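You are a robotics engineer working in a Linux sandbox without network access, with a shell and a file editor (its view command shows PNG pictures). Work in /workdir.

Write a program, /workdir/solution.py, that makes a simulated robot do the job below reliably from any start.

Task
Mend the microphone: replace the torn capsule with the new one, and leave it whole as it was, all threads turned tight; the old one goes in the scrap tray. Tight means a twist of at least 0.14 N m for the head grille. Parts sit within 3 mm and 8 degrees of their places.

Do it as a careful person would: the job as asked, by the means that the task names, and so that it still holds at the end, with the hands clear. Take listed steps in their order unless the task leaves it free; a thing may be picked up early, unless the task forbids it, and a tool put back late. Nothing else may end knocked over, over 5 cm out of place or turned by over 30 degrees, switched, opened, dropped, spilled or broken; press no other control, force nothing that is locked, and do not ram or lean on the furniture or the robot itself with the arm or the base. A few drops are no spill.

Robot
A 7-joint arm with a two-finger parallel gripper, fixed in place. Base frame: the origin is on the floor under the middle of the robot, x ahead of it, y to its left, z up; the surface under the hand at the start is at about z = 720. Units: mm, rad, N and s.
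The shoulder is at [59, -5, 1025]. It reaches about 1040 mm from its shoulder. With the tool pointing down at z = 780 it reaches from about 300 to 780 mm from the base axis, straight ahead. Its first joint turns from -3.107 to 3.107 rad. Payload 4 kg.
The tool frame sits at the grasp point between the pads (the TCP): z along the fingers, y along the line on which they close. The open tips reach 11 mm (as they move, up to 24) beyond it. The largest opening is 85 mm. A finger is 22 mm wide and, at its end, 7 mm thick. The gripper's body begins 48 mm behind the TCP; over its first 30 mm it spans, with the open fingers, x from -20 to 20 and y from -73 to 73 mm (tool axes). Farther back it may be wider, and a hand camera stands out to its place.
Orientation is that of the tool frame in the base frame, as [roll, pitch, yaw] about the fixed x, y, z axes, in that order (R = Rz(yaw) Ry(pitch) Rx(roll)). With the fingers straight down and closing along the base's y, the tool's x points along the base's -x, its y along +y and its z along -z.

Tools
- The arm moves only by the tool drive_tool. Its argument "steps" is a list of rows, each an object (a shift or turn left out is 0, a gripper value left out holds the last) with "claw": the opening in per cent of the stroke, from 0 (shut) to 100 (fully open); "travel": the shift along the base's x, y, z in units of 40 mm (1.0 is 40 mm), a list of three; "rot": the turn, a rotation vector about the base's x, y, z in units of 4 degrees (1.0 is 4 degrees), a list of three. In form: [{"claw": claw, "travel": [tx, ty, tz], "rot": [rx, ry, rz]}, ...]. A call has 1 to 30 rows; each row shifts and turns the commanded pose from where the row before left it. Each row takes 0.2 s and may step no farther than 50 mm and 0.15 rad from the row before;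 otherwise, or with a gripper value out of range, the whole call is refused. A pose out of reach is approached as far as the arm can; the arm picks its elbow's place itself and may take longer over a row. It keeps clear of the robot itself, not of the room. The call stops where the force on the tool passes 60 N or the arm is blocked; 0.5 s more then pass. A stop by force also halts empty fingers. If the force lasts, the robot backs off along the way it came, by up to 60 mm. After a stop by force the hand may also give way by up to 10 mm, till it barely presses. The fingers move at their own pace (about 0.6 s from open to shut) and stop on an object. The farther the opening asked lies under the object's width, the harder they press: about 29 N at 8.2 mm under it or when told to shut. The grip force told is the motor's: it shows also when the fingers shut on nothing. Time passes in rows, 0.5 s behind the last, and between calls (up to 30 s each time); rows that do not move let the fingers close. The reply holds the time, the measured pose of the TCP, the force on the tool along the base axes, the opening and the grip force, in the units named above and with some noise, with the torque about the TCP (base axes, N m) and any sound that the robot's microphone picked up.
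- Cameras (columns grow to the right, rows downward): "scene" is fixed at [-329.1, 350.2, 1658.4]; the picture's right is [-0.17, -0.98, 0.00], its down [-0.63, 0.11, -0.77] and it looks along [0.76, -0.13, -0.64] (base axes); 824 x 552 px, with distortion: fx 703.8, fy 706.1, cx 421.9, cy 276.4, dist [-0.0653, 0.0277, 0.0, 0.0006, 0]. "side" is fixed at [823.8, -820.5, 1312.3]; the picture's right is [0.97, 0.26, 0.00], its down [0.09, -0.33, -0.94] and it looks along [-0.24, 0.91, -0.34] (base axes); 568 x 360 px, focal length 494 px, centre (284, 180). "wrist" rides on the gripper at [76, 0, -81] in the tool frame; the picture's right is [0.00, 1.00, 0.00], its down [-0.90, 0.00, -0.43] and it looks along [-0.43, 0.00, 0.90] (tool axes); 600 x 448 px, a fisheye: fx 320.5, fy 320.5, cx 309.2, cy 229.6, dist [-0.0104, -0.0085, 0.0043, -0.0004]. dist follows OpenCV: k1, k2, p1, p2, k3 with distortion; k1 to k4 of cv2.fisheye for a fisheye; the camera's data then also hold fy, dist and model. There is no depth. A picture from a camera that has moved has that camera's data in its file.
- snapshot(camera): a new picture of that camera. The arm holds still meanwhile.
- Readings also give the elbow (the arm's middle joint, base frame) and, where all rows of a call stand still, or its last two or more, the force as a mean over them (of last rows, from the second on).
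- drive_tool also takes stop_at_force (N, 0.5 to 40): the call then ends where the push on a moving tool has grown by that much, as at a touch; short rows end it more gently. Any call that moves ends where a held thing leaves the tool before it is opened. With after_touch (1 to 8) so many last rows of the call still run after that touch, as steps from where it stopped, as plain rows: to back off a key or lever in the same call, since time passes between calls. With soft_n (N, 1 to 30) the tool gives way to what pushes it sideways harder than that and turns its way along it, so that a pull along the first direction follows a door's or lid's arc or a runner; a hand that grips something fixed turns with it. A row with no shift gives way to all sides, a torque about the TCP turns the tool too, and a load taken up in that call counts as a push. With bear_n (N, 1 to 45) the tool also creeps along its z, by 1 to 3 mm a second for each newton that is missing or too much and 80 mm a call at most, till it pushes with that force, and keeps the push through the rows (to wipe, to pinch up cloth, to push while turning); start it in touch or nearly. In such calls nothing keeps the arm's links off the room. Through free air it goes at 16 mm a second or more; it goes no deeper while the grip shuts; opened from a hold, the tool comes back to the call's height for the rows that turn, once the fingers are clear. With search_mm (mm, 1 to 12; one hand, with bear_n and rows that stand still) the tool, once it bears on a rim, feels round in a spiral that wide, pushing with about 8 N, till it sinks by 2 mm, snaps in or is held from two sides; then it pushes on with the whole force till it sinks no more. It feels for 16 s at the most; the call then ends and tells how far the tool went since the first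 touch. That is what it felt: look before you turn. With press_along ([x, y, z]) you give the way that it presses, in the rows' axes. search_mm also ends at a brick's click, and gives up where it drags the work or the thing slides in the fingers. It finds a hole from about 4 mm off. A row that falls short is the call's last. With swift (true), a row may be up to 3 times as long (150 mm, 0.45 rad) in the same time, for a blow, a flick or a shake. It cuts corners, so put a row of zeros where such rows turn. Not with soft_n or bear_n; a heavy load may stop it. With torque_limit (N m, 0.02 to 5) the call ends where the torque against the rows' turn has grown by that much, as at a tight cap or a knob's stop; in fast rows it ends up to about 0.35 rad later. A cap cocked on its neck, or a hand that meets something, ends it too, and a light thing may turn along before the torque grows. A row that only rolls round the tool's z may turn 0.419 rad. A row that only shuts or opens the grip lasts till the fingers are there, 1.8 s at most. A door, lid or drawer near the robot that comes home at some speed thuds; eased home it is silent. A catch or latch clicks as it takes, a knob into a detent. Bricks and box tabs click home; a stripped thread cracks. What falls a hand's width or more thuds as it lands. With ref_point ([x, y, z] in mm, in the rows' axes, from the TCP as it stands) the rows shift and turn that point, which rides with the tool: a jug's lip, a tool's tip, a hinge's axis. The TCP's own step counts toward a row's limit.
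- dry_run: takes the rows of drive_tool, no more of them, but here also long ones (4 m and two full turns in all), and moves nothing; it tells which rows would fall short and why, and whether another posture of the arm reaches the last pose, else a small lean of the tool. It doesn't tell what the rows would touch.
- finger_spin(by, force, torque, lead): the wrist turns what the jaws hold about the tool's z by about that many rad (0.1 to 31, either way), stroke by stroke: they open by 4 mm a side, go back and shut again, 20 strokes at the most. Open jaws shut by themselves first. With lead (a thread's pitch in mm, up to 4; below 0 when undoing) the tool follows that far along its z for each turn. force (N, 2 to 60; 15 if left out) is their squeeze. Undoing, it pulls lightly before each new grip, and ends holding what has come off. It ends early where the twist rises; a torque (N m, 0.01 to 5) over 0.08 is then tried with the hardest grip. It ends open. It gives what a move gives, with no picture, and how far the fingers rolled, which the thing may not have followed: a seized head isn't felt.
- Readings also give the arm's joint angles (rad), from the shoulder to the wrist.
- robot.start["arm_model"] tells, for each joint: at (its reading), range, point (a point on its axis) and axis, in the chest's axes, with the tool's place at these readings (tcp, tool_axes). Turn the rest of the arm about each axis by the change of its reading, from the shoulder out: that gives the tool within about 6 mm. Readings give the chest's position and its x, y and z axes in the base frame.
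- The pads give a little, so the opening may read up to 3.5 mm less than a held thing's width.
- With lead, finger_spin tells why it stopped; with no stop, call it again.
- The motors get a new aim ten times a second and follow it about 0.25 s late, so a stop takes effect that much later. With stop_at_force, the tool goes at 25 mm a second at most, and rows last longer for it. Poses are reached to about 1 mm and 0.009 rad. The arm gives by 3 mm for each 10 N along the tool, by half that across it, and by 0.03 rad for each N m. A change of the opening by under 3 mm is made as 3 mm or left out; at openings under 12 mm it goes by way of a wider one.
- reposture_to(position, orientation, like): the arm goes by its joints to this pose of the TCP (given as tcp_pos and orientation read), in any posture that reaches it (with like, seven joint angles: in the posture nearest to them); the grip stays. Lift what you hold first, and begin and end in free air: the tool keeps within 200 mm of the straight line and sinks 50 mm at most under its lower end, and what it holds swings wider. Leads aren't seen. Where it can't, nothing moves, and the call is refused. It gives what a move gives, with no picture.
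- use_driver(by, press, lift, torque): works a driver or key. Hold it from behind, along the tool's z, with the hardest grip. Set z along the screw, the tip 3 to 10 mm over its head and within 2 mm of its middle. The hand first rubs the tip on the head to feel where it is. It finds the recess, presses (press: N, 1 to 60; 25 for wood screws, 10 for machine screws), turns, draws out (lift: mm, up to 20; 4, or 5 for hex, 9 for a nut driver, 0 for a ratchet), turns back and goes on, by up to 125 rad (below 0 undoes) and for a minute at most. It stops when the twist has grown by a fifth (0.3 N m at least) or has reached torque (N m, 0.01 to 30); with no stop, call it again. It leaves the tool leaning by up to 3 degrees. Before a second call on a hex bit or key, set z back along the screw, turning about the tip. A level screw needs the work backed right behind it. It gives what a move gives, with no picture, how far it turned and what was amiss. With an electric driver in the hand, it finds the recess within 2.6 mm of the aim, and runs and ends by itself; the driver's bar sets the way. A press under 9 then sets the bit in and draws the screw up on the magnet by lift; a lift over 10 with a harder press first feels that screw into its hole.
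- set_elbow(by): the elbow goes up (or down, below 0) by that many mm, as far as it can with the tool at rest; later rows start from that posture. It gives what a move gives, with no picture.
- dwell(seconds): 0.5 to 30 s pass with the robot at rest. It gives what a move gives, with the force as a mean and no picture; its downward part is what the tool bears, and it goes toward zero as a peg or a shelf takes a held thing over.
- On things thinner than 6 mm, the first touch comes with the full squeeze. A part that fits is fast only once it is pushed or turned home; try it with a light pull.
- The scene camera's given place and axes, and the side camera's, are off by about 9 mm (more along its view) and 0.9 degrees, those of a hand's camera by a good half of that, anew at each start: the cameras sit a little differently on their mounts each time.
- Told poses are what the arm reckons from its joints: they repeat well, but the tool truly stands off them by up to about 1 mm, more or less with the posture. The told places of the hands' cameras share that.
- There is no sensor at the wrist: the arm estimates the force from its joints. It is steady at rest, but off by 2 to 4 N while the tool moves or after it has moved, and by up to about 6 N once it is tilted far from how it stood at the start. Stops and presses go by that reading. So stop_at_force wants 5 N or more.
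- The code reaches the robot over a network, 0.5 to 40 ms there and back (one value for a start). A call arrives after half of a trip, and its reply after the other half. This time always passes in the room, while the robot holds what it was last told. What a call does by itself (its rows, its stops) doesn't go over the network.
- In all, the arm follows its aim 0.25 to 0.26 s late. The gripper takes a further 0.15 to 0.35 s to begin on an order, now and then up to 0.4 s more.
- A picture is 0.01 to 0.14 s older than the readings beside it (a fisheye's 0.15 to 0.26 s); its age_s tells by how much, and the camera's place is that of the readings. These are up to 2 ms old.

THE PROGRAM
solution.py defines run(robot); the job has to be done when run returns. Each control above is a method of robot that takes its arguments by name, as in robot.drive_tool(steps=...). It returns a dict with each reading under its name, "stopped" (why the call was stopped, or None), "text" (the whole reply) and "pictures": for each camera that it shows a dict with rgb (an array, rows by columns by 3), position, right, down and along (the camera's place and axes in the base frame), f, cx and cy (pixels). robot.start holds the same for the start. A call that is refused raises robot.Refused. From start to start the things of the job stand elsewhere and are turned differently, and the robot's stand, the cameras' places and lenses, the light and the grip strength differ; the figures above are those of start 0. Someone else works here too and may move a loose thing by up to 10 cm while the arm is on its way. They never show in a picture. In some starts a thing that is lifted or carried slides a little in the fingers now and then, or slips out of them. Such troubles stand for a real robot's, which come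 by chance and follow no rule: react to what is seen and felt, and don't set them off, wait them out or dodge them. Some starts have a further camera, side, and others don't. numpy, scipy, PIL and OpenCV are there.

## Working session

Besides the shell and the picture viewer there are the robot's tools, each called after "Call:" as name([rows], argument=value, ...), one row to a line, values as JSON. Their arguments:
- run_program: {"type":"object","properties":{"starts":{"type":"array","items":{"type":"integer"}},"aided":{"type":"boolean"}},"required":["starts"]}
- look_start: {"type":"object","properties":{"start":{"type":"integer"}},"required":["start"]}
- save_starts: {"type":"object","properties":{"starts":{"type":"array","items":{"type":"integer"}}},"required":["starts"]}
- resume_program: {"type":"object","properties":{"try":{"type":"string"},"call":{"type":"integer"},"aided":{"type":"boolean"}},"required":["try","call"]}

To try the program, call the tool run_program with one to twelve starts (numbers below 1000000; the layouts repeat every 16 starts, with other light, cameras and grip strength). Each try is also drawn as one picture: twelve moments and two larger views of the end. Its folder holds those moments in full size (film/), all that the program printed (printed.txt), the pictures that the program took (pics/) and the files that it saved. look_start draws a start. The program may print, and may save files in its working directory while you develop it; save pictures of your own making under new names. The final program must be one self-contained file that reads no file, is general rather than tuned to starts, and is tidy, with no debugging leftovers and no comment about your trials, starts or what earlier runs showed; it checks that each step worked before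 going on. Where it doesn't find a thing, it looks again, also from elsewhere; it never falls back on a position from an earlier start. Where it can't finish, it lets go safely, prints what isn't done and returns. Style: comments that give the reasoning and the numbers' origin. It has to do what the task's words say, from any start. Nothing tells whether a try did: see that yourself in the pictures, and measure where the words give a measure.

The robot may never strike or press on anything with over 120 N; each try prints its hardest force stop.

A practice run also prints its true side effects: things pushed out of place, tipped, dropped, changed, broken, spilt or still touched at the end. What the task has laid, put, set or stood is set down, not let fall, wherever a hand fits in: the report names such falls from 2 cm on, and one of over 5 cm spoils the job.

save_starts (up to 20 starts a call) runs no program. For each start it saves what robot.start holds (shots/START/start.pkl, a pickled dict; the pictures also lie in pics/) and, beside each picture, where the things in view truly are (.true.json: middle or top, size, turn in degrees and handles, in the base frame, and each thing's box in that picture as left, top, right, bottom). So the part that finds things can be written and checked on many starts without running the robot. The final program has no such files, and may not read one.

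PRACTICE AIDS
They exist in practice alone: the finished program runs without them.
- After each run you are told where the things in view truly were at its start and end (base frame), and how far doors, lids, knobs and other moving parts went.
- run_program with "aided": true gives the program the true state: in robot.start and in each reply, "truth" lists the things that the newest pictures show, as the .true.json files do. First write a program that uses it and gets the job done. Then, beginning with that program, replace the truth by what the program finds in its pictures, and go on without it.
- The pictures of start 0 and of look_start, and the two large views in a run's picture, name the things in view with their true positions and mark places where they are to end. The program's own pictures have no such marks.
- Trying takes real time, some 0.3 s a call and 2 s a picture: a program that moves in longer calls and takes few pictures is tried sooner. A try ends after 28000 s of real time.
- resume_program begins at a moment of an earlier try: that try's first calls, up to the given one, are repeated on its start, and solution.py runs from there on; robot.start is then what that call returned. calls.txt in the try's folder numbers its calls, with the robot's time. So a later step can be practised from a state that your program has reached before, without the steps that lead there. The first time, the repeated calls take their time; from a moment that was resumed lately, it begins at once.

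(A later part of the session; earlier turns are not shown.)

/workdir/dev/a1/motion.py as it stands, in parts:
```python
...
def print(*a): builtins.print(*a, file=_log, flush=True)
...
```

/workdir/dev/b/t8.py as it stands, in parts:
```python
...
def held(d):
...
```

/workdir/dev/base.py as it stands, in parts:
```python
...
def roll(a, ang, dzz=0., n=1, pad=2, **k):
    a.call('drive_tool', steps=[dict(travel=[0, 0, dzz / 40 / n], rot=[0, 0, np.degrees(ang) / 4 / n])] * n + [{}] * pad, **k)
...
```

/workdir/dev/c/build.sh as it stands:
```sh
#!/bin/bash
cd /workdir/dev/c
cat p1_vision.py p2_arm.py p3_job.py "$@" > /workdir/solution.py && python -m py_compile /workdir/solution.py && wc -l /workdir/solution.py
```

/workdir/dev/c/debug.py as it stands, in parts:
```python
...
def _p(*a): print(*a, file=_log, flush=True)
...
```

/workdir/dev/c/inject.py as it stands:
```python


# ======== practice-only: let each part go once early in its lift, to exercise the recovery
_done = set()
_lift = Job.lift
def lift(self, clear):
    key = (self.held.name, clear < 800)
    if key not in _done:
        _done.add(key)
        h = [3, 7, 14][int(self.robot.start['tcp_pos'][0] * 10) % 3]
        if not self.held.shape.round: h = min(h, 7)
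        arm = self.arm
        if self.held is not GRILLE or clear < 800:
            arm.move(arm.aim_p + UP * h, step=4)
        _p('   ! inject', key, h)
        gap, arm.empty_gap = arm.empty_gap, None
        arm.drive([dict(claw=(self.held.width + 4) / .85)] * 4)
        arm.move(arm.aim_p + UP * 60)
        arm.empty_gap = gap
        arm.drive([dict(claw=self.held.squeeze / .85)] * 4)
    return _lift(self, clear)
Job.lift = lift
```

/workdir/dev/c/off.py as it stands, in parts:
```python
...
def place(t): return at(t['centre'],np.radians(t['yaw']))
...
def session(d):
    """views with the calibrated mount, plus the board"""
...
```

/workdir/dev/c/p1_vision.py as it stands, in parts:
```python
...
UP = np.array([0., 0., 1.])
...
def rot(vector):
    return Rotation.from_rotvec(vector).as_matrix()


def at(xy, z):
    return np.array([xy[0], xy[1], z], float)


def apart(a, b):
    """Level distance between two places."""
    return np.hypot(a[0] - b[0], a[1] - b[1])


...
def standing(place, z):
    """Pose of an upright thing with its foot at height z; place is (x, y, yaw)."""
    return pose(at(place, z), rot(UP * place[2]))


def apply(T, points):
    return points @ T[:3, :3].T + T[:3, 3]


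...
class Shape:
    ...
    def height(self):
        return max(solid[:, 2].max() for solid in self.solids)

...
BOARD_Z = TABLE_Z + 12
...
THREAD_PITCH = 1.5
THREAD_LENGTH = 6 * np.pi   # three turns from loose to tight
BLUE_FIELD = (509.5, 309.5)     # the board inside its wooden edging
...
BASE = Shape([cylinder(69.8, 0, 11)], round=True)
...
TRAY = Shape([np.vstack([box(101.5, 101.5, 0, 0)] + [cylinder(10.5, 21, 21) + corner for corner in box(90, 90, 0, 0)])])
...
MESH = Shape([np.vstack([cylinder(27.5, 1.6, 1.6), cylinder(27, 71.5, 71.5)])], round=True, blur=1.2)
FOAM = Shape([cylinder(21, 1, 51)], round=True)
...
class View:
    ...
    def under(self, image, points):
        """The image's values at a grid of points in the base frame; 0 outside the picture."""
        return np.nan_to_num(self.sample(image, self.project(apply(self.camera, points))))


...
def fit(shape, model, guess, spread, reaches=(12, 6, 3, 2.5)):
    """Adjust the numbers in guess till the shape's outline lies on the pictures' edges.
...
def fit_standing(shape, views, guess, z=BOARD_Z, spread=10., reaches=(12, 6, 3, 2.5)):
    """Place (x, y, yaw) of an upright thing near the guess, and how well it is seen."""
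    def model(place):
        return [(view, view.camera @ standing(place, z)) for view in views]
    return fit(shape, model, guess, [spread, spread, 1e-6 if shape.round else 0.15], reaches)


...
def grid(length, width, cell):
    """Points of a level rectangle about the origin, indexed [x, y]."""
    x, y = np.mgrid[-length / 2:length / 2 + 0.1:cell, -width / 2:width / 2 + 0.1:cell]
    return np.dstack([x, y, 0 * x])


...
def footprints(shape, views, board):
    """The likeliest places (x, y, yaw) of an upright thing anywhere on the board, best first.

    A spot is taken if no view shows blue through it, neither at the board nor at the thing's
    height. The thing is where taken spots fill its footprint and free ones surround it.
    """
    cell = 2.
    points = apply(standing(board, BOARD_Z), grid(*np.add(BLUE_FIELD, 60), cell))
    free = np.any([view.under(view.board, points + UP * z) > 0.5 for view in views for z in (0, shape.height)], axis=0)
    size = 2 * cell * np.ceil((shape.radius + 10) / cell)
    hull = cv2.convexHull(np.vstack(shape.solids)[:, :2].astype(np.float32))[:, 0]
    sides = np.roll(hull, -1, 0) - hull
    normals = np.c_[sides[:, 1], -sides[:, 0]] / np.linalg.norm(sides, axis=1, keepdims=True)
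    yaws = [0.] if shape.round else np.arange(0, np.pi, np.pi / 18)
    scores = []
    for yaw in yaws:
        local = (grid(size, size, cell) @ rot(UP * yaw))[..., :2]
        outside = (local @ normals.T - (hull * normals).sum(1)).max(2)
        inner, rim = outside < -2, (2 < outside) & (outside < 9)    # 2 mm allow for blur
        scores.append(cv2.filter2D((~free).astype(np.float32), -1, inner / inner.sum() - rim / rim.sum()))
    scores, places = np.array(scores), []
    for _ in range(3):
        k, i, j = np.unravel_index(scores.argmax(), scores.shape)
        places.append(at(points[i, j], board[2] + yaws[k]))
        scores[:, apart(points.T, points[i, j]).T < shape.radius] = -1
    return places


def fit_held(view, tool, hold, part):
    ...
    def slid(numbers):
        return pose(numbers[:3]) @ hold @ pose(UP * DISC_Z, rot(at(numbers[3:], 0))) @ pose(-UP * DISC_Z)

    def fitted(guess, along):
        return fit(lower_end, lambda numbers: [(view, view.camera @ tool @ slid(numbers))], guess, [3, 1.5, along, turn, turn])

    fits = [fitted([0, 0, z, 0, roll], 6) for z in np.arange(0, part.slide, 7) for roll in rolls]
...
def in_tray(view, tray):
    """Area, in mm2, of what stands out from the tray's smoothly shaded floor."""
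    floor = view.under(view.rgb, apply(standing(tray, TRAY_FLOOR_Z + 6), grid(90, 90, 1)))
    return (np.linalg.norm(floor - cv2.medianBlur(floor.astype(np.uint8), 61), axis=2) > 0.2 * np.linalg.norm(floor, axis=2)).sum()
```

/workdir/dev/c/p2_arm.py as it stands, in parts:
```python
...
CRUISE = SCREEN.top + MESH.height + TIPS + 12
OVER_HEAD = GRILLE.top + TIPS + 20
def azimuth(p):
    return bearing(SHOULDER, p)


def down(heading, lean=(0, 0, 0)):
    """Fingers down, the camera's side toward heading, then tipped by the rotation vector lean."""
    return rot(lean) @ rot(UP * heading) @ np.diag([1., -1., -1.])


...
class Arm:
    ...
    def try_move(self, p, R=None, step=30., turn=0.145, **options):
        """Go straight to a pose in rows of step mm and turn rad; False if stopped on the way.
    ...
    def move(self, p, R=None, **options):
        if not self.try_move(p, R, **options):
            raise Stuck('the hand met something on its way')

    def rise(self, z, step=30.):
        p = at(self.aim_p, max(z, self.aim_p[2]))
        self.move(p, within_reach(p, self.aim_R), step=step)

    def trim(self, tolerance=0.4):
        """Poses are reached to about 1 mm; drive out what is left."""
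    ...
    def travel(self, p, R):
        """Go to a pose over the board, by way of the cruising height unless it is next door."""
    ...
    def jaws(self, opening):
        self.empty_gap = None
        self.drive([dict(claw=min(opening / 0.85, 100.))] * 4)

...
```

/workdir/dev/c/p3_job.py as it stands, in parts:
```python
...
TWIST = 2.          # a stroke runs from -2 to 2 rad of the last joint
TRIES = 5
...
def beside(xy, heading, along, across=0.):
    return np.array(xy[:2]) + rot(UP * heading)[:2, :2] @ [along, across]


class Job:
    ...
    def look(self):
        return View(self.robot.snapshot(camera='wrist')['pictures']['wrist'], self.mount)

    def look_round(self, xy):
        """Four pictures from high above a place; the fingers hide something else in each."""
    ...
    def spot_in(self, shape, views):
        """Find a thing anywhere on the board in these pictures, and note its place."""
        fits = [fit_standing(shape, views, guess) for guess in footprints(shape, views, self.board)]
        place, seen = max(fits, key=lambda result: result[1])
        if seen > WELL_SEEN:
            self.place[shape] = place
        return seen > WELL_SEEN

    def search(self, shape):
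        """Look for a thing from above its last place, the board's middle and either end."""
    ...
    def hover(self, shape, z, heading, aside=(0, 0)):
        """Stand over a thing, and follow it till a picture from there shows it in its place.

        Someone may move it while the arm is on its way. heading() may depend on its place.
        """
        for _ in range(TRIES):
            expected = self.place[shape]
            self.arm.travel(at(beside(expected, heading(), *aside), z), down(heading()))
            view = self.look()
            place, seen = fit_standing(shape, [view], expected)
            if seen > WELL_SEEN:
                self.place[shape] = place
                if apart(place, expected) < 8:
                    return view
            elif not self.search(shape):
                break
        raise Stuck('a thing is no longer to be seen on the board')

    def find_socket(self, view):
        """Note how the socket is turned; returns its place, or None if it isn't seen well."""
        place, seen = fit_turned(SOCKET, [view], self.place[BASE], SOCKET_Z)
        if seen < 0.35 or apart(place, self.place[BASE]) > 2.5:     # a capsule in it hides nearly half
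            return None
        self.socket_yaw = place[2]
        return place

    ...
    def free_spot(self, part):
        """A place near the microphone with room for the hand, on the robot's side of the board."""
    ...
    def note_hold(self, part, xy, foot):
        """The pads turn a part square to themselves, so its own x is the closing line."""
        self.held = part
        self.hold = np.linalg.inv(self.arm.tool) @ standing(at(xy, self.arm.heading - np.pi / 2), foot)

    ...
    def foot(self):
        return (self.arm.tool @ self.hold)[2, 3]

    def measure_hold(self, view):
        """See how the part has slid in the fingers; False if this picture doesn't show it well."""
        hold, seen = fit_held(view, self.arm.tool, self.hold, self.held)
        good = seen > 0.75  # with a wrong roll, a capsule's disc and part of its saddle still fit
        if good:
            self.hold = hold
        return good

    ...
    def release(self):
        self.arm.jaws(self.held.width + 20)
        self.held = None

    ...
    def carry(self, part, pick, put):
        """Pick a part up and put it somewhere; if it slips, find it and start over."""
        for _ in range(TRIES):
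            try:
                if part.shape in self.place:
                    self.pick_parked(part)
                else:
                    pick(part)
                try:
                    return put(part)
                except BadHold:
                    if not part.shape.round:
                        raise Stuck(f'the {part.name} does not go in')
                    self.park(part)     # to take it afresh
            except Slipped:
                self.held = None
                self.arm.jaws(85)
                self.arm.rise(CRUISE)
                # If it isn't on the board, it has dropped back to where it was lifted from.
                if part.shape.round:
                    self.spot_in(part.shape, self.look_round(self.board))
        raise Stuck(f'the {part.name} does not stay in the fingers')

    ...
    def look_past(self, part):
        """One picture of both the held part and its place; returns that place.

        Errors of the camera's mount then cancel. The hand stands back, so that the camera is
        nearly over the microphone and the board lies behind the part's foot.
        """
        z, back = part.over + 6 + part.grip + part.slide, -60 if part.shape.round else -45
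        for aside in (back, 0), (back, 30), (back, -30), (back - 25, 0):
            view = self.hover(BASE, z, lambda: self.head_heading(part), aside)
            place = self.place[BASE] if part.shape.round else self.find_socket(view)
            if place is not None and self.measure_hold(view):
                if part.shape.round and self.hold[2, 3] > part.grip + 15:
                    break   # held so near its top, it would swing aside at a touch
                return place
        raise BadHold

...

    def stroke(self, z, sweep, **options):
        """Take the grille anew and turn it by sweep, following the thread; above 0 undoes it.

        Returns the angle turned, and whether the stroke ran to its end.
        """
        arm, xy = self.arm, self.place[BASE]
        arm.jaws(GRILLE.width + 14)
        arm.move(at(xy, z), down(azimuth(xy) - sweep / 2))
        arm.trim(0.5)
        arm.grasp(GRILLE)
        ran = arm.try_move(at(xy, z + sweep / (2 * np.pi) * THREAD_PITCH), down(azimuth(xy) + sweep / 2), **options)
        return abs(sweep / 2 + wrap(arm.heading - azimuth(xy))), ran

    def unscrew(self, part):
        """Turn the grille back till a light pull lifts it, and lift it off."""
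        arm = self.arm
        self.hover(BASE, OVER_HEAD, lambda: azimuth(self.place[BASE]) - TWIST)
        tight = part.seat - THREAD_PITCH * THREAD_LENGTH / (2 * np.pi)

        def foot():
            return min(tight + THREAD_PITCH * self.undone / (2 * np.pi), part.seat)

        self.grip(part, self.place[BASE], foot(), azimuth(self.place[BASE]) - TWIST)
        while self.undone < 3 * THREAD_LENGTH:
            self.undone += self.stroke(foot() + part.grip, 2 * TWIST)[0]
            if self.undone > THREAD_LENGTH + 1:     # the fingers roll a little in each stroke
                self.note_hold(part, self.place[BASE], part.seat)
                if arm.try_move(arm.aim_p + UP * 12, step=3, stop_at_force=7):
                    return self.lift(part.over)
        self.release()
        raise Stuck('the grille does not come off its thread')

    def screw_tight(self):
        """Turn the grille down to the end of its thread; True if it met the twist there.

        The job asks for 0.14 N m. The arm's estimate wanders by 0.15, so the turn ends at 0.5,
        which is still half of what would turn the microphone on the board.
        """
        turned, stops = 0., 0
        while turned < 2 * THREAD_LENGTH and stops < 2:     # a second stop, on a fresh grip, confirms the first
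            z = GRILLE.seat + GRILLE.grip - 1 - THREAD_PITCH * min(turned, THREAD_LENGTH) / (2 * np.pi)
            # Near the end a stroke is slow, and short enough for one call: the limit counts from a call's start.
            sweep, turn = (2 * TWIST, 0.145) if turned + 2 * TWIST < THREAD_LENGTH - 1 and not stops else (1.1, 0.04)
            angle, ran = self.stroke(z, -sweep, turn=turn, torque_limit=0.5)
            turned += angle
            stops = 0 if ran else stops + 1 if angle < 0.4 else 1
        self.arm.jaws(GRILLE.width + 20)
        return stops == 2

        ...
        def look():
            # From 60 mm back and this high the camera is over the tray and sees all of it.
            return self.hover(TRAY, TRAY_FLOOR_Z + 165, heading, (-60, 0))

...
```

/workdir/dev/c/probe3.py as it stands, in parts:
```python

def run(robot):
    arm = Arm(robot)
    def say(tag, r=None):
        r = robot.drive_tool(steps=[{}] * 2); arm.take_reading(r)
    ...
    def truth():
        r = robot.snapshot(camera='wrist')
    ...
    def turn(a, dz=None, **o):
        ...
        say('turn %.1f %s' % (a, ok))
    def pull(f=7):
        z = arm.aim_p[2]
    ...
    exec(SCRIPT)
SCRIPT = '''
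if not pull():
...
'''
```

Call:
resume_program(try="037_start3", call=102, aided=true)

```text
start 3: the program ran to its end; ended at 229 s after 23 calls; force stops 0; side effects: mic grille is still touched; picture: runs/038_start3/film.png
truly, at the start (base frame, mm): capsule middle [653.0, 73.0, 761.0], turned -45.0 degrees; head grille middle [568.0, 200.0, 875.0], turned -45.0 degrees; scrap tray top [469.0, 363.0, 736.0], turned -45.0 degrees; announcer microphone middle [568.0, 200.0, 795.0], turned -45.0 degrees; scrap tray middle [469.0, 363.0, 743.0], turned -45.0 degrees; blue work board middle [547.0, 179.0, 733.0], turned -45.0 degrees; microphone leaflet middle [755.0, 491.0, 853.0], turned -27.0 degrees
truly, at the end (base frame, mm): capsule middle [653.0, 73.0, 761.0], turned -45.0 degrees; head grille middle [568.0, 202.0, 891.0], turned 159.0 degrees; scrap tray top [469.0, 363.0, 736.0], turned -45.0 degrees; announcer microphone middle [568.0, 201.0, 795.0], turned -45.0 degrees; blue work board middle [547.0, 179.0, 733.0], turned -45.0 degrees; scrap tray middle [469.0, 363.0, 743.0], turned -45.0 degrees; microphone leaflet middle [755.0, 491.0, 853.0], turned -27.0 degrees; red synthesiser plug middle [887.0, -51.0, 727.0], turned -45.0 degrees
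start      [567.6, 201.6, 893.0] h -1.62 [ 0.  -1.   3.8] -0.09 54.0
pull False [567.6, 201.6, 893.0] h -1.62 [ 0.7 -2.2  2.7] -0.11 54.0
turn 0.3 True [567.6, 201.9, 893.1] h -1.32 [-0.4 -1.1  3.7] -0.06 54.0
turn 0.3 True [567.6, 201.7, 893.1] h -1.02 [-0.1 -2.   2.9] -0.05 54.0
turn 0.3 True [567.3, 201.7, 893.1] h -0.71 [ 1.3 -1.3  0.4] -0.12 54.0
turn 0.3 True [567.2, 201.6, 893.2] h -0.42 [-0.2 -0.4  2.1] -0.04 54.0
turn 0.3 True [567.3, 201.5, 893.2] h -0.12 [ 0.7 -0.4 -0.3] -0.16 54.0
turn 0.3 True [567.4, 201.3, 893.3] h 0.18 [-3.3 -2.7  2.4] -0.13 54.0
turn 0.3 True [567.5, 200.7, 893.3] h 0.48 [-2.  -5.5  1.6] -0.19 54.0
turn 0.3 True [567.3, 200.8, 893.3] h 0.78 [-2.2 -3.6  1.6] -0.08 54.0
      [('head g', [568.0, 201.0, 879.0], 159.0, 0), ('announ', [568.0, 201.0, 795.0], -45.0, 0)]
pull True  [567.6, 201.9, 904.8] h 0.78 [-0.2 -2.1 -0.7] -0.1 54.0
      [('head g', [568.0, 202.0, 891.0], 159.0, 0), ('announ', [568.0, 201.0, 795.0], -45.0, 0)]
```

```bash
cd /workdir/dev/c; python - <<'E'
p=open('probe3.py').read()
p=p[:p.index("SCRIPT = '''")]+'''SCRIPT = """
for i in range(14):
    turn(0.3, torque_limit=0.4)
truth()
pull()
truth()
"""
'''
open('probe3.py','w').write(p)
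E
./build.sh probe3.py
```

```text
1078 /workdir/solution.py
```

Call:
resume_program(try="037_start3", call=102, aided=true)

```text
start 3: the program ran to its end; ended at 227 s after 33 calls; force stops 0; side effects: mic grille is still touched; picture: runs/039_start3/film.png
truly, at the start (base frame, mm): capsule middle [653.0, 73.0, 761.0], turned -45.0 degrees; head grille middle [568.0, 200.0, 875.0], turned -45.0 degrees; scrap tray top [469.0, 363.0, 736.0], turned -45.0 degrees; announcer microphone middle [568.0, 200.0, 795.0], turned -45.0 degrees; scrap tray middle [469.0, 363.0, 743.0], turned -45.0 degrees; blue work board middle [547.0, 179.0, 733.0], turned -45.0 degrees; microphone leaflet middle [755.0, 491.0, 853.0], turned -27.0 degrees
truly, at the end (base frame, mm): capsule middle [653.0, 73.0, 761.0], turned -45.0 degrees; head grille middle [568.0, 200.0, 879.0], turned 22.0 degrees; scrap tray top [469.0, 363.0, 736.0], turned -45.0 degrees; announcer microphone middle [568.0, 200.0, 795.0], turned -45.0 degrees; blue work board middle [547.0, 179.0, 733.0], turned -45.0 degrees; scrap tray middle [469.0, 363.0, 743.0], turned -45.0 degrees; microphone leaflet middle [755.0, 491.0, 853.0], turned -27.0 degrees
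start      [567.6, 201.6, 893.0] h -1.62 [ 0.  -1.   3.8] -0.09 54.0
turn 0.3 False [567.2, 203.3, 893.1] h -1.41 [ 0.6 -1.8  3.2] 0.0 52.7
turn 0.3 False [567.2, 203.2, 893.1] h -1.39 [ 0.5 -1.7  3.9] -0.08 52.7
turn 0.3 False [567.2, 203.0, 893.1] h -1.39 [-0.5 -1.8  3.5] -0.09 52.7
turn 0.3 False [567.1, 203.5, 893.0] h -1.37 [-0.4 -0.4  2.9] -0.03 53.3
turn 0.3 False [566.9, 203.7, 893.0] h -1.35 [-0.2 -1.6  1.8] -0.06 53.3
turn 0.3 False [566.8, 204.2, 893.0] h -1.35 [-0.9  0.8  1.9] -0.17 53.6
turn 0.3 False [566.8, 203.8, 892.9] h -1.32 [-0.1 -1.6  2.2] -0.1 53.6
turn 0.3 False [566.6, 204.2, 892.9] h -1.31 [0.6 0.7 1.5] -0.09 54.0
turn 0.3 False [566.6, 203.9, 892.9] h -1.29 [ 0.3 -1.7  2.8] -0.05 54.0
turn 0.3 False [566.4, 204.7, 892.9] h -1.28 [-3.5 -0.1  3.8] -0.01 54.0
turn 0.3 False [566.3, 204.3, 892.9] h -1.24 [1.6 0.  3. ] -0.15 54.0
turn 0.3 False [566.0, 205.1, 892.9] h -1.22 [-0.9 -0.3  1.6] -0.05 54.4
turn 0.3 False [566.1, 204.1, 892.8] h -1.18 [-0.7 -3.5  1. ] -0.12 54.4
turn 0.3 False [565.7, 205.3, 892.9] h -1.17 [-3.7  2.   1.5] -0.01 54.4
      [('head g', [568.0, 200.0, 879.0], 22.0, 0), ('announ', [568.0, 200.0, 795.0], -45.0, 0)]
pull False [566.0, 204.9, 892.9] h -1.17 [ 0.4 -0.9  1.2] -0.08 54.4
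      [('head g', [568.0, 200.0, 879.0], 22.0, 0), ('announ', [568.0, 200.0, 795.0], -45.0, 0)]
```

```bash
cd /workdir/dev/c; python - <<'E'
p=open('probe3.py').read()
p=p[:p.index("SCRIPT = '''") if "SCRIPT = '''" in p else p.index('SCRIPT = """')]+'''SCRIPT = """
for i in range(10):
    if pull(): break
    turn(0.3, torque_limit=0.4)
truth()
"""
'''
open('probe3.py','w').write(p)
E
./build.sh probe3.py
```

```text
1077 /workdir/solution.py
```

Call:
resume_program(try="037_start3", call=102, aided=true)

```text
start 3: the program ran to its end; ended at 205 s after 8 calls; force stops 0; side effects: mic grille is still touched; picture: runs/040_start3/film.png
truly, at the start (base frame, mm): capsule middle [653.0, 73.0, 761.0], turned -45.0 degrees; head grille middle [568.0, 200.0, 875.0], turned -45.0 degrees; scrap tray top [469.0, 363.0, 736.0], turned -45.0 degrees; announcer microphone middle [568.0, 200.0, 795.0], turned -45.0 degrees; scrap tray middle [469.0, 363.0, 743.0], turned -45.0 degrees; blue work board middle [547.0, 179.0, 733.0], turned -45.0 degrees; microphone leaflet middle [755.0, 491.0, 853.0], turned -27.0 degrees
truly, at the end (base frame, mm): capsule middle [653.0, 73.0, 761.0], turned -45.0 degrees; head grille middle [568.0, 201.0, 891.0], turned 39.0 degrees; scrap tray top [469.0, 363.0, 736.0], turned -45.0 degrees; announcer microphone middle [568.0, 201.0, 795.0], turned -45.0 degrees; blue work board middle [547.0, 179.0, 733.0], turned -45.0 degrees; scrap tray middle [469.0, 363.0, 743.0], turned -45.0 degrees; microphone leaflet middle [755.0, 491.0, 853.0], turned -27.0 degrees
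start      [567.6, 201.6, 893.0] h -1.62 [ 0.  -1.   3.8] -0.09 54.0
pull False [567.6, 201.6, 893.0] h -1.62 [ 0.7 -2.2  2.7] -0.11 54.0
turn 0.3 True [567.6, 201.9, 893.1] h -1.32 [-0.6 -1.2  3.6] -0.06 54.0
pull True  [567.8, 201.8, 905.0] h -1.32 [-1.3 -1.2 -0.5] -0.34 54.0
      [('head g', [568.0, 201.0, 891.0], 39.0, 0), ('announ', [568.0, 201.0, 795.0], -45.0, 0)]
```

```bash
cd /workdir/dev/c; cat off.py; python - <<'E'
p=open('probe3.py').read()
p=p[:p.index('SCRIPT = """')]+'''SCRIPT = """
for i in range(3):
    if pull(): break
truth()
"""
'''
open('probe3.py','w').write(p)
E
./build.sh probe3.py
```

```text
import sys,time,warnings,pickle; sys.path.insert(0,'/workdir/dev'); warnings.simplefilter('ignore')
from data import *
from p1_vision import *
np.set_printoptions(precision=2,suppress=True,linewidth=200)
def small(x): return pose(x[:3],rot(x[3:6]))
def aided(d,tags=None):
    x=pickle.load(open(d+'/cal.pkl','rb'))[0]; V=load(d,tags)
    for v in V: v['w']=View(v['pic'],small(x))
    return V,x[6:9]
def draw(w,items,crop=None,k=3):
    im=cv2.resize(w.lens['rgb'],None,fx=k,fy=k,interpolation=cv2.INTER_CUBIC)
    for T,sh in items:
        P,uv,n=outline(w,w.camera@T,sh); e,ok=nearest_edges(w,sh,uv,n,2.5)
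        for u,o in zip(uv,ok): cv2.circle(im,tuple(np.round((u+.5)*k-.5).astype(int)),1,(0,255,0) if o else (255,0,255),-1)
    if crop:
        if np.isscalar(crop): crop=(*(uv.mean(0)-crop/2).astype(int),crop,crop)
        x,y,w,h=[int(max(c,0))*k for c in crop]; im=im[y:y+h,x:x+w]
    return im
def place(t): return at(t['centre'],np.radians(t['yaw']))
def err(p,t): e=p-place(t); e[2]=np.degrees(wrap(e[2],np.pi)); return e
import re,os
def session(d):
    """views with the calibrated mount, plus the board"""
    V=load(d)
    if not os.path.exists(d+'/mount.pkl'):
        L=open(d+'/log.txt').read(); x=np.array([float(v) for v in re.findall(r'fit board \[(.*?)\] ',L)[-1].split()])
        views=[View(v['pic']) for v in V if 'survey' in v['tag']][:4]
        def model(n): return [(w,pose(n[:3],rot(n[3:6]))@w.told@standing(n[6:],BOARD_Z)) for w in views]
        x,s=fit(BOARD,model,np.r_[np.zeros(6),x[6:]],[5,5,5,.01,.01,.01,10,10,.03],(20,12,6,3,2.5))
        pickle.dump(x,open(d+'/mount.pkl','wb'))
    x=pickle.load(open(d+'/mount.pkl','rb'))
    for v in V:
        v['w']=View(v['pic'],small(x)) if v['cam']=='wrist' else View(v['pic']); v['tool']=pose(v['p'],v['R'])
    return V,x[6:]
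1076 /workdir/solution.py
```

Call:
resume_program(try="037_start3", call=102, aided=true)

```text
start 3: the program ran to its end; ended at 201 s after 6 calls; force stops 0; side effects: mic grille is still touched; picture: runs/041_start3/film.png
truly, at the start (base frame, mm): capsule middle [653.0, 73.0, 761.0], turned -45.0 degrees; head grille middle [568.0, 200.0, 875.0], turned -45.0 degrees; scrap tray top [469.0, 363.0, 736.0], turned -45.0 degrees; announcer microphone middle [568.0, 200.0, 795.0], turned -45.0 degrees; scrap tray middle [469.0, 363.0, 743.0], turned -45.0 degrees; blue work board middle [547.0, 179.0, 733.0], turned -45.0 degrees; microphone leaflet middle [755.0, 491.0, 853.0], turned -27.0 degrees
truly, at the end (base frame, mm): capsule middle [653.0, 73.0, 761.0], turned -45.0 degrees; head grille middle [568.0, 201.0, 891.0], turned 21.0 degrees; scrap tray top [469.0, 363.0, 736.0], turned -45.0 degrees; announcer microphone middle [568.0, 201.0, 795.0], turned -45.0 degrees; blue work board middle [547.0, 179.0, 733.0], turned -45.0 degrees; scrap tray middle [469.0, 363.0, 743.0], turned -45.0 degrees; microphone leaflet middle [755.0, 491.0, 853.0], turned -27.0 degrees; red synthesiser plug middle [887.0, -51.0, 727.0], turned -45.0 degrees
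start      [567.6, 201.6, 893.0] h -1.62 [ 0.  -1.   3.8] -0.09 54.0
pull False [567.6, 201.6, 893.0] h -1.62 [ 0.7 -2.2  2.7] -0.11 54.0
pull True  [567.8, 201.9, 904.7] h -1.62 [-1.1 -1.  -0.4] -0.22 54.0
      [('head g', [568.0, 201.0, 891.0], 21.0, 0), ('announ', [568.0, 201.0, 795.0], -45.0, 0)]
```

```bash
cd /workdir/dev/c; cat > w11.py <<'E'
from off import *
d='/workdir/runs/037_start6'
V,board=session(d)
vs=[v for v in V if 'look_round<carry' in v['tag']]
print(len(vs),[i for i,v in enumerate(V) if 'look_round<carry' in v['tag']])
i0=[i for i,v in enumerate(V) if 'look_round<carry<refit_grille' in v['tag']][0]
W=[v['w'] for v in V[i0:i0+4]]
top=np.hstack([cv2.resize(w.lens['rgb'],None,fx=.6,fy=.6) for w in W])
mid=np.hstack([cv2.resize(np.dstack([(w.board*255).astype(np.uint8)]*3),None,fx=.6,fy=.6) for w in W])
points = apply(standing(board, BOARD_Z), grid(*np.add(BLUE_FIELD, 60), 2))
free=np.any([w.under(w.board,points+UP*z)>.5 for w in W for z in (0,MESH.height)],axis=0)
b=np.zeros((200,top.shape[1],3),np.uint8); f=free.T[::-1]; b[:f.shape[0],:f.shape[1]]=f[...,None]*255
cv2.imwrite('/workdir/v/w11.png',np.vstack([top,mid,b])[...,::-1])
print(fit_standing(MESH,W,[483,124,0]))
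E
python w11.py
```

```text
32 [8, 9, 10, 11, 18, 19, 20, 21, 43, 44, 45, 46, 54, 55, 56, 57, 59, 60, 61, 62, 64, 65, 66, 67, 69, 70, 71, 72, 74, 75, 76, 77]
(array([482.79, 125.6 ,  -0.  ]), np.float64(0.8905109489051095))
```

View /workdir/v/w11.png

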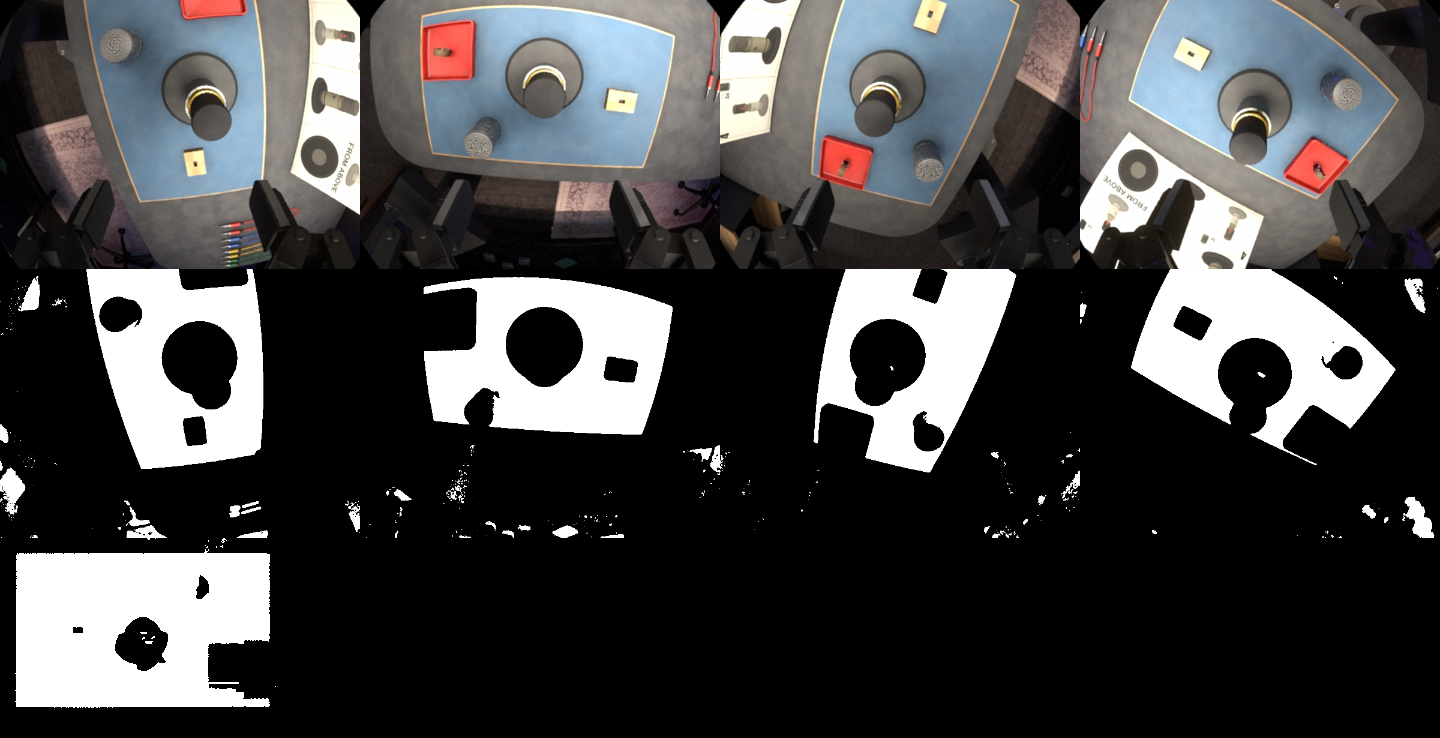

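```bash
cd /workdir/dev/c; cat > w12.py <<'E'
from off import *
import glob
from multiprocessing import Pool
def fp(shape, views, board, mode):
    cell = 2.
    points = apply(standing(board, BOARD_Z), grid(*np.add(BLUE_FIELD, 60), cell))
    hs={'both':(0,shape.height),'top':(shape.height,),'mean':(0,shape.height)}[mode]
    B=np.array([view.under(view.board, points + UP * z) > 0.5 for view in views for z in hs])
    free = B.mean(0) if mode=='mean' else B.any(0)*1.
    size = 2 * cell * np.ceil((shape.radius + 10) / cell)
    hull = cv2.convexHull(np.vstack(shape.solids)[:, :2].astype(np.float32))[:, 0]
    sides = np.roll(hull, -1, 0) - hull
    normals = np.c_[sides[:, 1], -sides[:, 0]] / np.linalg.norm(sides, axis=1, keepdims=True)
    yaws = [0.] if shape.round else np.arange(0, np.pi, np.pi / 18)
    scores = []
    for yaw in yaws:
        local = (grid(size, size, cell) @ rot(UP * yaw))[..., :2]
        outside = (local @ normals.T - (hull * normals).sum(1)).max(2)
        inner, rim = outside < -2, (2 < outside) & (outside < 9)
        scores.append(cv2.filter2D((1-free).astype(np.float32), -1, inner / inner.sum() - rim / rim.sum()))
    scores, places = np.array(scores), []
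    for _ in range(8):
        k, i, j = np.unravel_index(scores.argmax(), scores.shape)
        places.append(at(points[i, j], board[2] + yaws[k]))
        scores[:, apart(points.T, points[i, j]).T < shape.radius] = -1
    return places
def one(d):
    V,board=session(d); out=[]; i=0
    while i<len(V):
        if V[i]['tag'].startswith('look_round') and i+3<len(V):
            G=V[i:i+4]; i+=4; W=[v['w'] for v in G]
            T={}
            for v in G: T.update(v['truth'] if isinstance(v['truth'],dict) else {t['name']:t for t in v['truth']})
            for name,sh in (('head grille',MESH),('pop screen',FOAM),('announcer microphone',BASE),('scrap tray',TRAY)):
                t=T.get(name)
                if not t or t['tilt']>5 or (sh in(MESH,FOAM) and t['centre'][2]>790): continue
                if sh in (BASE,TRAY) and 'survey' not in G[0]['tag']: continue
                r=[]
                for m in 'both','top','mean':
                    P=fp(sh,W,board,m); e=[apart(p,t['centre']) for p in P]; k=int(np.argmin(e)); r.append((k,round(e[k])) if e[k]<14 else (9,0))
                out.append((name,d[-12:],r))
        else: i+=1
    return out
ds=[d for d in sorted(glob.glob('/workdir/runs/03[0127]_*')) if os.path.exists(d+'/log.txt') and ('037' in d or '> search' in open(d+'/log.txt').read() or '032' in d)]
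with Pool(6) as p: R=sum(p.map(one,ds),[])
for name in 'head grille','pop screen','announcer microphone','scrap tray':
    print(name)
    for j,m in enumerate(('both','top','mean')): print('  ',m,' '.join('%d/%d'%r[2][j] for r in R if r[0]==name))
E
python w12.py
```

```text
head grille
   both 4/3 0/2 9/0 0/5 0/5 4/6 0/4 0/3 5/4 0/6 5/5 3/5 4/5 9/0 4/3 4/5 4/3
   top 0/3 0/2 0/2 0/2 0/2 0/3 0/1 0/3 0/0 0/1 0/2 0/2 0/2 0/2 0/2 0/2 0/2
   mean 2/1 0/2 2/2 0/4 0/3 0/3 0/3 0/3 0/3 0/2 0/3 0/3 0/3 0/3 0/3 0/3 0/3
pop screen
   both 0/2 0/3 0/3 0/1
   top 0/2 0/3 0/3 0/2
   mean 0/2 0/3 0/1 0/1
announcer microphone
   both 0/1 0/2 0/2 0/2 0/2 0/2 0/2 0/0 0/1 0/1 0/2 0/2 0/2 0/1 0/1 0/2 0/0 0/2 0/2 0/2 0/1 0/2
   top 0/1 0/1 0/1 0/2 0/2 0/2 0/2 0/0 0/1 0/1 0/2 0/1 0/2 0/2 0/1 0/2 0/0 0/2 0/1 0/2 0/1 0/2
   mean 0/1 0/3 0/1 0/1 0/3 0/2 0/2 0/0 0/1 0/2 0/2 0/2 0/1 0/1 0/1 0/2 0/0 0/2 0/2 0/4 0/2 0/3
scrap tray
   both 0/2 0/3 0/2 0/3 0/3 0/1 0/3 0/2 0/3 0/1 0/1 0/1 0/1 0/4 0/1 0/3 0/3 0/3 0/2 0/1 0/1 0/4
   top 0/4 0/3 0/8 0/6 0/5 0/5 0/4 0/5 0/7 0/7 0/6 0/5 0/4 0/7 0/5 0/6 0/5 0/6 0/5 0/4 0/6 0/6
   mean 0/8 0/7 1/10 0/8 0/7 0/7 0/6 0/7 0/9 0/9 0/8 0/7 0/8 0/9 0/7 0/8 0/9 0/8 0/7 0/5 0/8 0/7
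```

```bash
cd /workdir/dev/c; python - <<'E'
def edit(f, pairs):
    p=open(f).read()
    for a,b in pairs:
        assert p.count(a)==1,(f,a,p.count(a))
        p=p.replace(a,b)
    open(f,'w').write(p)

edit('p1_vision.py',[
('''    A spot is taken if no view shows blue through it, neither at the board nor at the thing's
    height. The thing is where taken spots fill its footprint and free ones surround it.
    """
''','''    A spot is taken if no view shows blue through it, neither at the board nor at the thing's
    height. The thing is where taken spots fill its footprint and free ones surround it.
    Round things go by their top alone, since lower down the grille mirrors the blue.
    """
'''),
('''    free = np.any([view.under(view.board, points + UP * z) > 0.5 for view in views for z in (0, shape.height)], axis=0)
''','''    heights = [shape.height] if shape.round else [0, shape.height]
    free = np.any([view.under(view.board, points + UP * z) > 0.5 for view in views for z in heights], axis=0)
'''),
('''        return fit(lower_end, lambda numbers: [(view, view.camera @ tool @ slid(numbers))], guess, [3, 1.5, along, turn, turn])
''','''        spread = [3, 1.5, along, turn, turn]
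        return fit(lower_end, lambda numbers: [(view, view.camera @ tool @ slid(numbers))], guess, spread)
'''),
('''    return (np.linalg.norm(floor - cv2.medianBlur(floor.astype(np.uint8), 61), axis=2) > 0.2 * np.linalg.norm(floor, axis=2)).sum()
''','''    bare = cv2.medianBlur(floor.astype(np.uint8), 61)
    return (np.linalg.norm(floor - bare, axis=2) > 0.2 * np.linalg.norm(floor, axis=2)).sum()
'''),
])

edit('p3_job.py',[
('''        for _ in range(TRIES):
            try:
                if part.shape in self.place:''','''        for attempt in range(TRIES):
            try:
                if part.shape in self.place:'''),
('''                # If it isn't on the board, it has dropped back to where it was lifted from.
                if part.shape.round:
                    self.spot_in(part.shape, self.look_round(self.board))
''','''                # If it isn't seen on the board, it has most likely dropped back to where it was
                # lifted from. Only when it isn't there either is the whole board searched.
                if part.shape.round and not self.spot_in(part.shape, self.look_round(self.board)) and attempt:
                    self.search(part.shape)
'''),
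('''    def lift(self, clear):
''','''    def measure_hold_aside(self):
        """As measure_hold, from where a bare piece of the board lies behind the part's foot."""
        arm = self.arm
        ahead = (self.foot - BOARD_Z) * 76 / (81 + self.held.grip)   # the camera is 76 ahead of the TCP, 81 over it
        arm.travel(at(beside(self.free_spot(self.held), arm.heading, ahead), arm.aim_p[2]), down(arm.heading))
        return self.measure_hold(self.look())

    def lift(self, clear):
'''),
('''        """One picture of both the held part and its place; returns that place.

        Errors of the camera's mount then cancel. The hand stands back, so that the camera is
        nearly over the microphone and the board lies behind the part's foot.
        """
''','''        """Measure both the held part and its place, if it can be in one picture; returns that place.

        Errors of the camera's mount then cancel. The hand stands back, so that the camera is
        nearly over the microphone and the board lies behind the part's foot.
        """
'''),
('''            if place is not None and self.measure_hold(view):
''','''            if place is not None and (self.measure_hold(view) or self.measure_hold_aside()):
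'''),
('''    def stroke(self, z, sweep, **options):
''','''    def stroke(self, z, sweep, torque, turn=0.145):
'''),
('''        Returns the angle turned, and whether the stroke ran to its end.
''','''        Returns the angle turned, and whether the stroke ran to its end without meeting that torque.
'''),
('''        ran = arm.try_move(at(xy, z + sweep / (2 * np.pi) * THREAD_PITCH), down(azimuth(xy) + sweep / 2), **options)
''','''        end = at(xy, z + sweep / (2 * np.pi) * THREAD_PITCH)
        ran = arm.try_move(end, down(azimuth(xy) + sweep / 2), turn=turn, torque_limit=torque)
'''),
('''        while self.undone < 3 * THREAD_LENGTH:
            self.undone += self.stroke(foot() + part.grip, 2 * TWIST)[0]
            if self.undone > THREAD_LENGTH + 1:     # the fingers roll a little in each stroke
                self.note_hold(part, self.place[BASE], part.seat)
                if arm.try_move(arm.aim_p + UP * 12, step=3, stop_at_force=7):
                    return self.lift(part.over)
        self.release()
''','''        ran = True
        for _ in range(15):     # five whole strokes make the three turns
            # A grille that lies at the very start of its thread jams if it is turned back: it wants
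            # pulling, and may need a second pull. 7 N is a third of the microphone's weight.
            if self.undone > THREAD_LENGTH or not ran:
                self.note_hold(part, self.place[BASE], foot())
                if any(arm.try_move(arm.aim_p + UP * 12, step=3, stop_at_force=7) for _ in range(2)):
                    return self.lift(part.over)
            # Only the first stroke has a tight thread to break.
            angle, ran = self.stroke(foot() + part.grip, 2 * TWIST, 0.5 if self.undone > 1 else 0.9)
            self.undone += angle
        self.release()
'''),
('''            angle, ran = self.stroke(z, -sweep, turn=turn, torque_limit=0.5)
''','''            angle, ran = self.stroke(z, -sweep, 0.5, turn)
'''),
('''        The job asks for 0.14 N m. The arm's estimate wanders by 0.15, so the turn ends at 0.5,
        which is still half of what would turn the microphone on the board.
''','''        The job asks for 0.14 N m. The arm's estimate wanders by 0.15, so the turn ends at 0.5,
        which is still too little to turn the microphone on the board.
'''),
])
E
cat >> inject.py <<'E'

_fit_capsule = Job.fit_capsule
def fit_capsule(self):
    k = int(self.robot.start['tcp_pos'][1] * 10) % 4
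    a = [0, 0.7, -1.0, 1.4][k]
    _p('   ! inject mic turn', a)
    if a:
        arm = self.arm; xy = self.place[BASE]; h = azimuth(xy) - a / 2
        arm.travel(at(xy, 900), down(h)); arm.jaws(85); arm.move(at(xy, 835), down(h), step=8); arm.trim()
        arm.jaws(35); arm.move(at(xy, 839), step=2); arm.move(at(xy, 839), down(h + a), turn=0.06); arm.move(at(xy, 835), step=2); arm.jaws(85); arm.rise(CRUISE)
        self.find_socket(self.hover(BASE, OVER_HEAD - 20, lambda: azimuth(self.place[BASE])))
    return _fit_capsule(self)
Job.fit_capsule = fit_capsule
E
./build.sh debug.py inject.py
```

```text
1167 /workdir/solution.py
```

Call:
run_program(starts=[1,2,3,4,5,6,7,9], aided=true)

```text
start 1: the program ran to its end; ended at 997 s after 558 calls; force stops 0; side effects: none; picture: runs/042_start1/film.png
truly, at the start (base frame, mm): capsule middle [617.0, 108.0, 761.0], turned -45.0 degrees; head grille middle [532.0, 236.0, 875.0], turned -45.0 degrees; scrap tray top [433.0, 398.0, 736.0], turned -45.0 degrees; announcer microphone middle [532.0, 236.0, 795.0], turned -45.0 degrees; scrap tray middle [433.0, 398.0, 743.0], turned -45.0 degrees; blue work board middle [511.0, 214.0, 733.0], turned -45.0 degrees
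truly, at the end (base frame, mm): capsule middle [531.0, 236.0, 873.0], turned 31.0 degrees; head grille middle [531.0, 236.0, 875.0], turned 111.0 degrees; torn capsule middle [435.0, 397.0, 759.0], turned -43.0 degrees; scrap tray top [433.0, 398.0, 736.0], turned -45.0 degrees; announcer microphone middle [531.0, 236.0, 795.0], turned 32.0 degrees; blue work board middle [511.0, 214.0, 733.0], turned -45.0 degrees; scrap tray middle [433.0, 398.0, 743.0], turned -45.0 degrees; microphone leaflet middle [781.0, 439.0, 853.0], turned -60.0 degrees
The microphone is mended.

start 2: the program ran to its end; ended at 997 s after 551 calls; force stops 0; side effects: none; picture: runs/042_start2/film.png
truly, at the start (base frame, mm): capsule middle [794.0, 73.0, 761.0], turned -45.0 degrees; head grille middle [709.0, 200.0, 875.0], turned -45.0 degrees; scrap tray top [610.0, 363.0, 736.0], turned -45.0 degrees
truly, at the end (base frame, mm): capsule middle [709.0, 199.0, 873.0], turned 22.0 degrees; head grille middle [709.0, 199.0, 875.0], turned 104.0 degrees; torn capsule middle [611.0, 365.0, 759.0], turned -57.0 degrees; scrap tray top [611.0, 363.0, 736.0], turned -45.0 degrees; announcer microphone middle [709.0, 199.0, 795.0], turned 21.0 degrees; blue work board middle [688.0, 179.0, 733.0], turned -45.0 degrees; microphone leaflet middle [950.0, 311.0, 853.0], turned -45.0 degrees; scrap tray middle [611.0, 363.0, 743.0], turned -45.0 degrees
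The microphone is mended.

start 3: the program ran to its end; ended at 993 s after 545 calls; force stops 0; side effects: none; picture: runs/042_start3/film.png
truly, at the start (base frame, mm): capsule middle [653.0, 73.0, 761.0], turned -45.0 degrees; head grille middle [568.0, 200.0, 875.0], turned -45.0 degrees; scrap tray top [469.0, 363.0, 736.0], turned -45.0 degrees; announcer microphone middle [568.0, 200.0, 795.0], turned -45.0 degrees; scrap tray middle [469.0, 363.0, 743.0], turned -45.0 degrees; blue work board middle [547.0, 179.0, 733.0], turned -45.0 degrees; microphone leaflet middle [755.0, 491.0, 853.0], turned -27.0 degrees
truly, at the end (base frame, mm): capsule middle [567.0, 203.0, 873.0], turned 26.0 degrees; head grille middle [567.0, 203.0, 875.0], turned 106.0 degrees; torn capsule middle [469.0, 364.0, 759.0], turned -48.0 degrees; scrap tray top [469.0, 363.0, 736.0], turned -45.0 degrees; announcer microphone middle [567.0, 203.0, 795.0], turned 25.0 degrees; blue work board middle [547.0, 179.0, 733.0], turned -45.0 degrees; scrap tray middle [469.0, 363.0, 743.0], turned -45.0 degrees; microphone leaflet middle [755.0, 491.0, 853.0], turned -27.0 degrees
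The microphone is mended.

start 4: the program ran to its end; ended at 595 s after 325 calls; force stops 0; side effects: none; picture: runs/042_start4/film.png
truly, at the start (base frame, mm): capsule middle [759.0, -33.0, 761.0], turned -45.0 degrees; head grille middle [674.0, 94.0, 875.0], turned -45.0 degrees; scrap tray top [575.0, 257.0, 736.0], turned -45.0 degrees
truly, at the end (base frame, mm): capsule middle [840.0, 5.0, 738.0], turned 104.0 degrees; pop screen middle [652.0, -45.0, 758.0], turned -132.0 degrees; head grille middle [518.0, 89.0, 768.0], turned 165.0 degrees; torn capsule middle [576.0, 255.0, 759.0], turned -64.0 degrees; scrap tray top [575.0, 257.0, 736.0], turned -45.0 degrees; announcer microphone middle [675.0, 98.0, 795.0], turned 36.0 degrees; microphone leaflet middle [951.0, 239.0, 853.0], turned -52.0 degrees; red synthesiser plug middle [993.0, -157.0, 727.0], turned -45.0 degrees; blue work board middle [653.0, 73.0, 733.0], turned -45.0 degrees; red synthesiser plug middle [1023.0, -187.0, 727.0], turned -45.0 degrees; red synthesiser lead middle [1106.0, -74.0, 723.0]; blue synthesiser plug middle [1053.0, -217.0, 727.0], turned -45.0 degrees; blue synthesiser plug middle [1083.0, -247.0, 727.0], turned -45.0 degrees
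Stopped: the new capsule does not go in. Not done: fit the new capsule; put the pop screen back; screw the head grille on tight.

start 5: the program ran to its end; ended at 968 s after 544 calls; force stops 0; side effects: none; picture: runs/042_start5/film.png
truly, at the start (base frame, mm): capsule middle [463.0, -460.0, 761.0], turned -90.0 degrees; head grille middle [493.0, -310.0, 875.0], turned -90.0 degrees; scrap tray top [538.0, -125.0, 736.0], turned -90.0 degrees
truly, at the end (base frame, mm): capsule middle [493.0, -310.0, 873.0], turned -51.0 degrees; head grille middle [493.0, -310.0, 875.0], turned 82.0 degrees; torn capsule middle [538.0, -125.0, 759.0], turned -105.0 degrees; scrap tray top [538.0, -125.0, 736.0], turned -90.0 degrees; announcer microphone middle [493.0, -310.0, 795.0], turned -50.0 degrees; blue work board middle [463.0, -310.0, 733.0], turned -90.0 degrees; scrap tray middle [538.0, -125.0, 743.0], turned -90.0 degrees; microphone leaflet middle [817.0, -315.0, 853.0], turned -98.0 degrees
The microphone is mended.

start 6: the program ran to its end; ended at 562 s after 312 calls; force stops 0; side effects: none; picture: runs/042_start6/film.png
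truly, at the start (base frame, mm): capsule middle [723.0, 2.0, 761.0], turned -45.0 degrees; head grille middle [638.0, 130.0, 875.0], turned -45.0 degrees; scrap tray top [539.0, 292.0, 736.0], turned -45.0 degrees; announcer microphone middle [638.0, 130.0, 795.0], turned -45.0 degrees; blue work board middle [617.0, 108.0, 733.0], turned -45.0 degrees
truly, at the end (base frame, mm): capsule middle [803.0, 37.0, 738.0], turned -87.0 degrees; pop screen middle [615.0, -12.0, 758.0], turned -129.0 degrees; head grille middle [481.0, 124.0, 768.0], turned 156.0 degrees; torn capsule middle [540.0, 293.0, 759.0], turned -58.0 degrees; scrap tray top [540.0, 292.0, 736.0], turned -45.0 degrees; announcer microphone middle [638.0, 131.0, 795.0], turned -5.0 degrees; red synthesiser plug middle [958.0, -122.0, 727.0], turned -45.0 degrees; blue work board middle [617.0, 108.0, 733.0], turned -45.0 degrees; microphone leaflet middle [902.0, 335.0, 853.0], turned -51.0 degrees; red synthesiser plug middle [988.0, -152.0, 727.0], turned -45.0 degrees; red synthesiser lead middle [1071.0, -39.0, 723.0]; blue synthesiser plug middle [1018.0, -182.0, 727.0], turned -45.0 degrees; blue synthesiser plug middle [1047.0, -211.0, 727.0], turned -45.0 degrees; blue synthesiser lead middle [1130.0, -98.0, 723.0]
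Stopped: the new capsule does not go in. Not done: fit the new capsule; put the pop screen back; screw the head grille on tight.

start 7: the program ran to its end; ended at 601 s after 333 calls; force stops 0; side effects: none; picture: runs/042_start7/film.png
truly, at the start (base frame, mm): capsule middle [723.0, 73.0, 761.0], turned -45.0 degrees; head grille middle [638.0, 200.0, 875.0], turned -45.0 degrees; scrap tray top [539.0, 363.0, 736.0], turned -45.0 degrees
truly, at the end (base frame, mm): capsule middle [876.0, 76.0, 738.0], turned 46.0 degrees; pop screen middle [619.0, 59.0, 758.0], turned -129.0 degrees; head grille middle [481.0, 193.0, 768.0], turned 151.0 degrees; torn capsule middle [542.0, 361.0, 759.0], turned -53.0 degrees; scrap tray top [540.0, 363.0, 736.0], turned -45.0 degrees; announcer microphone middle [638.0, 198.0, 795.0], turned 23.0 degrees; blue work board middle [617.0, 179.0, 733.0], turned -45.0 degrees; red synthesiser plug middle [958.0, -51.0, 727.0], turned -45.0 degrees; microphone leaflet middle [782.0, 424.0, 853.0], turned -45.0 degrees; red synthesiser plug middle [988.0, -81.0, 727.0], turned -45.0 degrees; scrap tray middle [540.0, 363.0, 743.0], turned -45.0 degrees
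Stopped: the new capsule does not stay in the fingers. Not done: fit the new capsule; put the pop screen back; screw the head grille on tight.

start 9: the program ran to its end; ended at 628 s after 370 calls; force stops 0; side effects: none; picture: runs/042_start9/film.png
truly, at the start (base frame, mm): capsule middle [723.0, 214.0, 761.0], turned -45.0 degrees; head grille middle [638.0, 342.0, 875.0], turned -45.0 degrees; scrap tray top [539.0, 504.0, 736.0], turned -45.0 degrees
truly, at the end (base frame, mm): capsule middle [810.0, 246.0, 738.0], turned -72.0 degrees; pop screen middle [617.0, 199.0, 758.0], turned -105.0 degrees; head grille middle [484.0, 332.0, 768.0], turned 144.0 degrees; torn capsule middle [540.0, 505.0, 759.0], turned -44.0 degrees; scrap tray top [540.0, 505.0, 736.0], turned -45.0 degrees; announcer microphone middle [639.0, 341.0, 795.0], turned -7.0 degrees; red synthesiser plug middle [958.0, 90.0, 727.0], turned -45.0 degrees; blue work board middle [617.0, 320.0, 733.0], turned -45.0 degrees; red synthesiser plug middle [988.0, 60.0, 727.0], turned -45.0 degrees; microphone leaflet middle [819.0, 583.0, 853.0], turned -54.0 degrees; red synthesiser lead middle [1071.0, 173.0, 723.0]; blue synthesiser plug middle [1018.0, 31.0, 727.0], turned -45.0 degrees; blue synthesiser plug middle [1047.0, 1.0, 727.0], turned -45.0 degrees; blue synthesiser lead middle [1130.0, 114.0, 723.0]
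Stopped: the new capsule does not go in. Not done: fit the new capsule; put the pop screen back; screw the head grille on tight.
```

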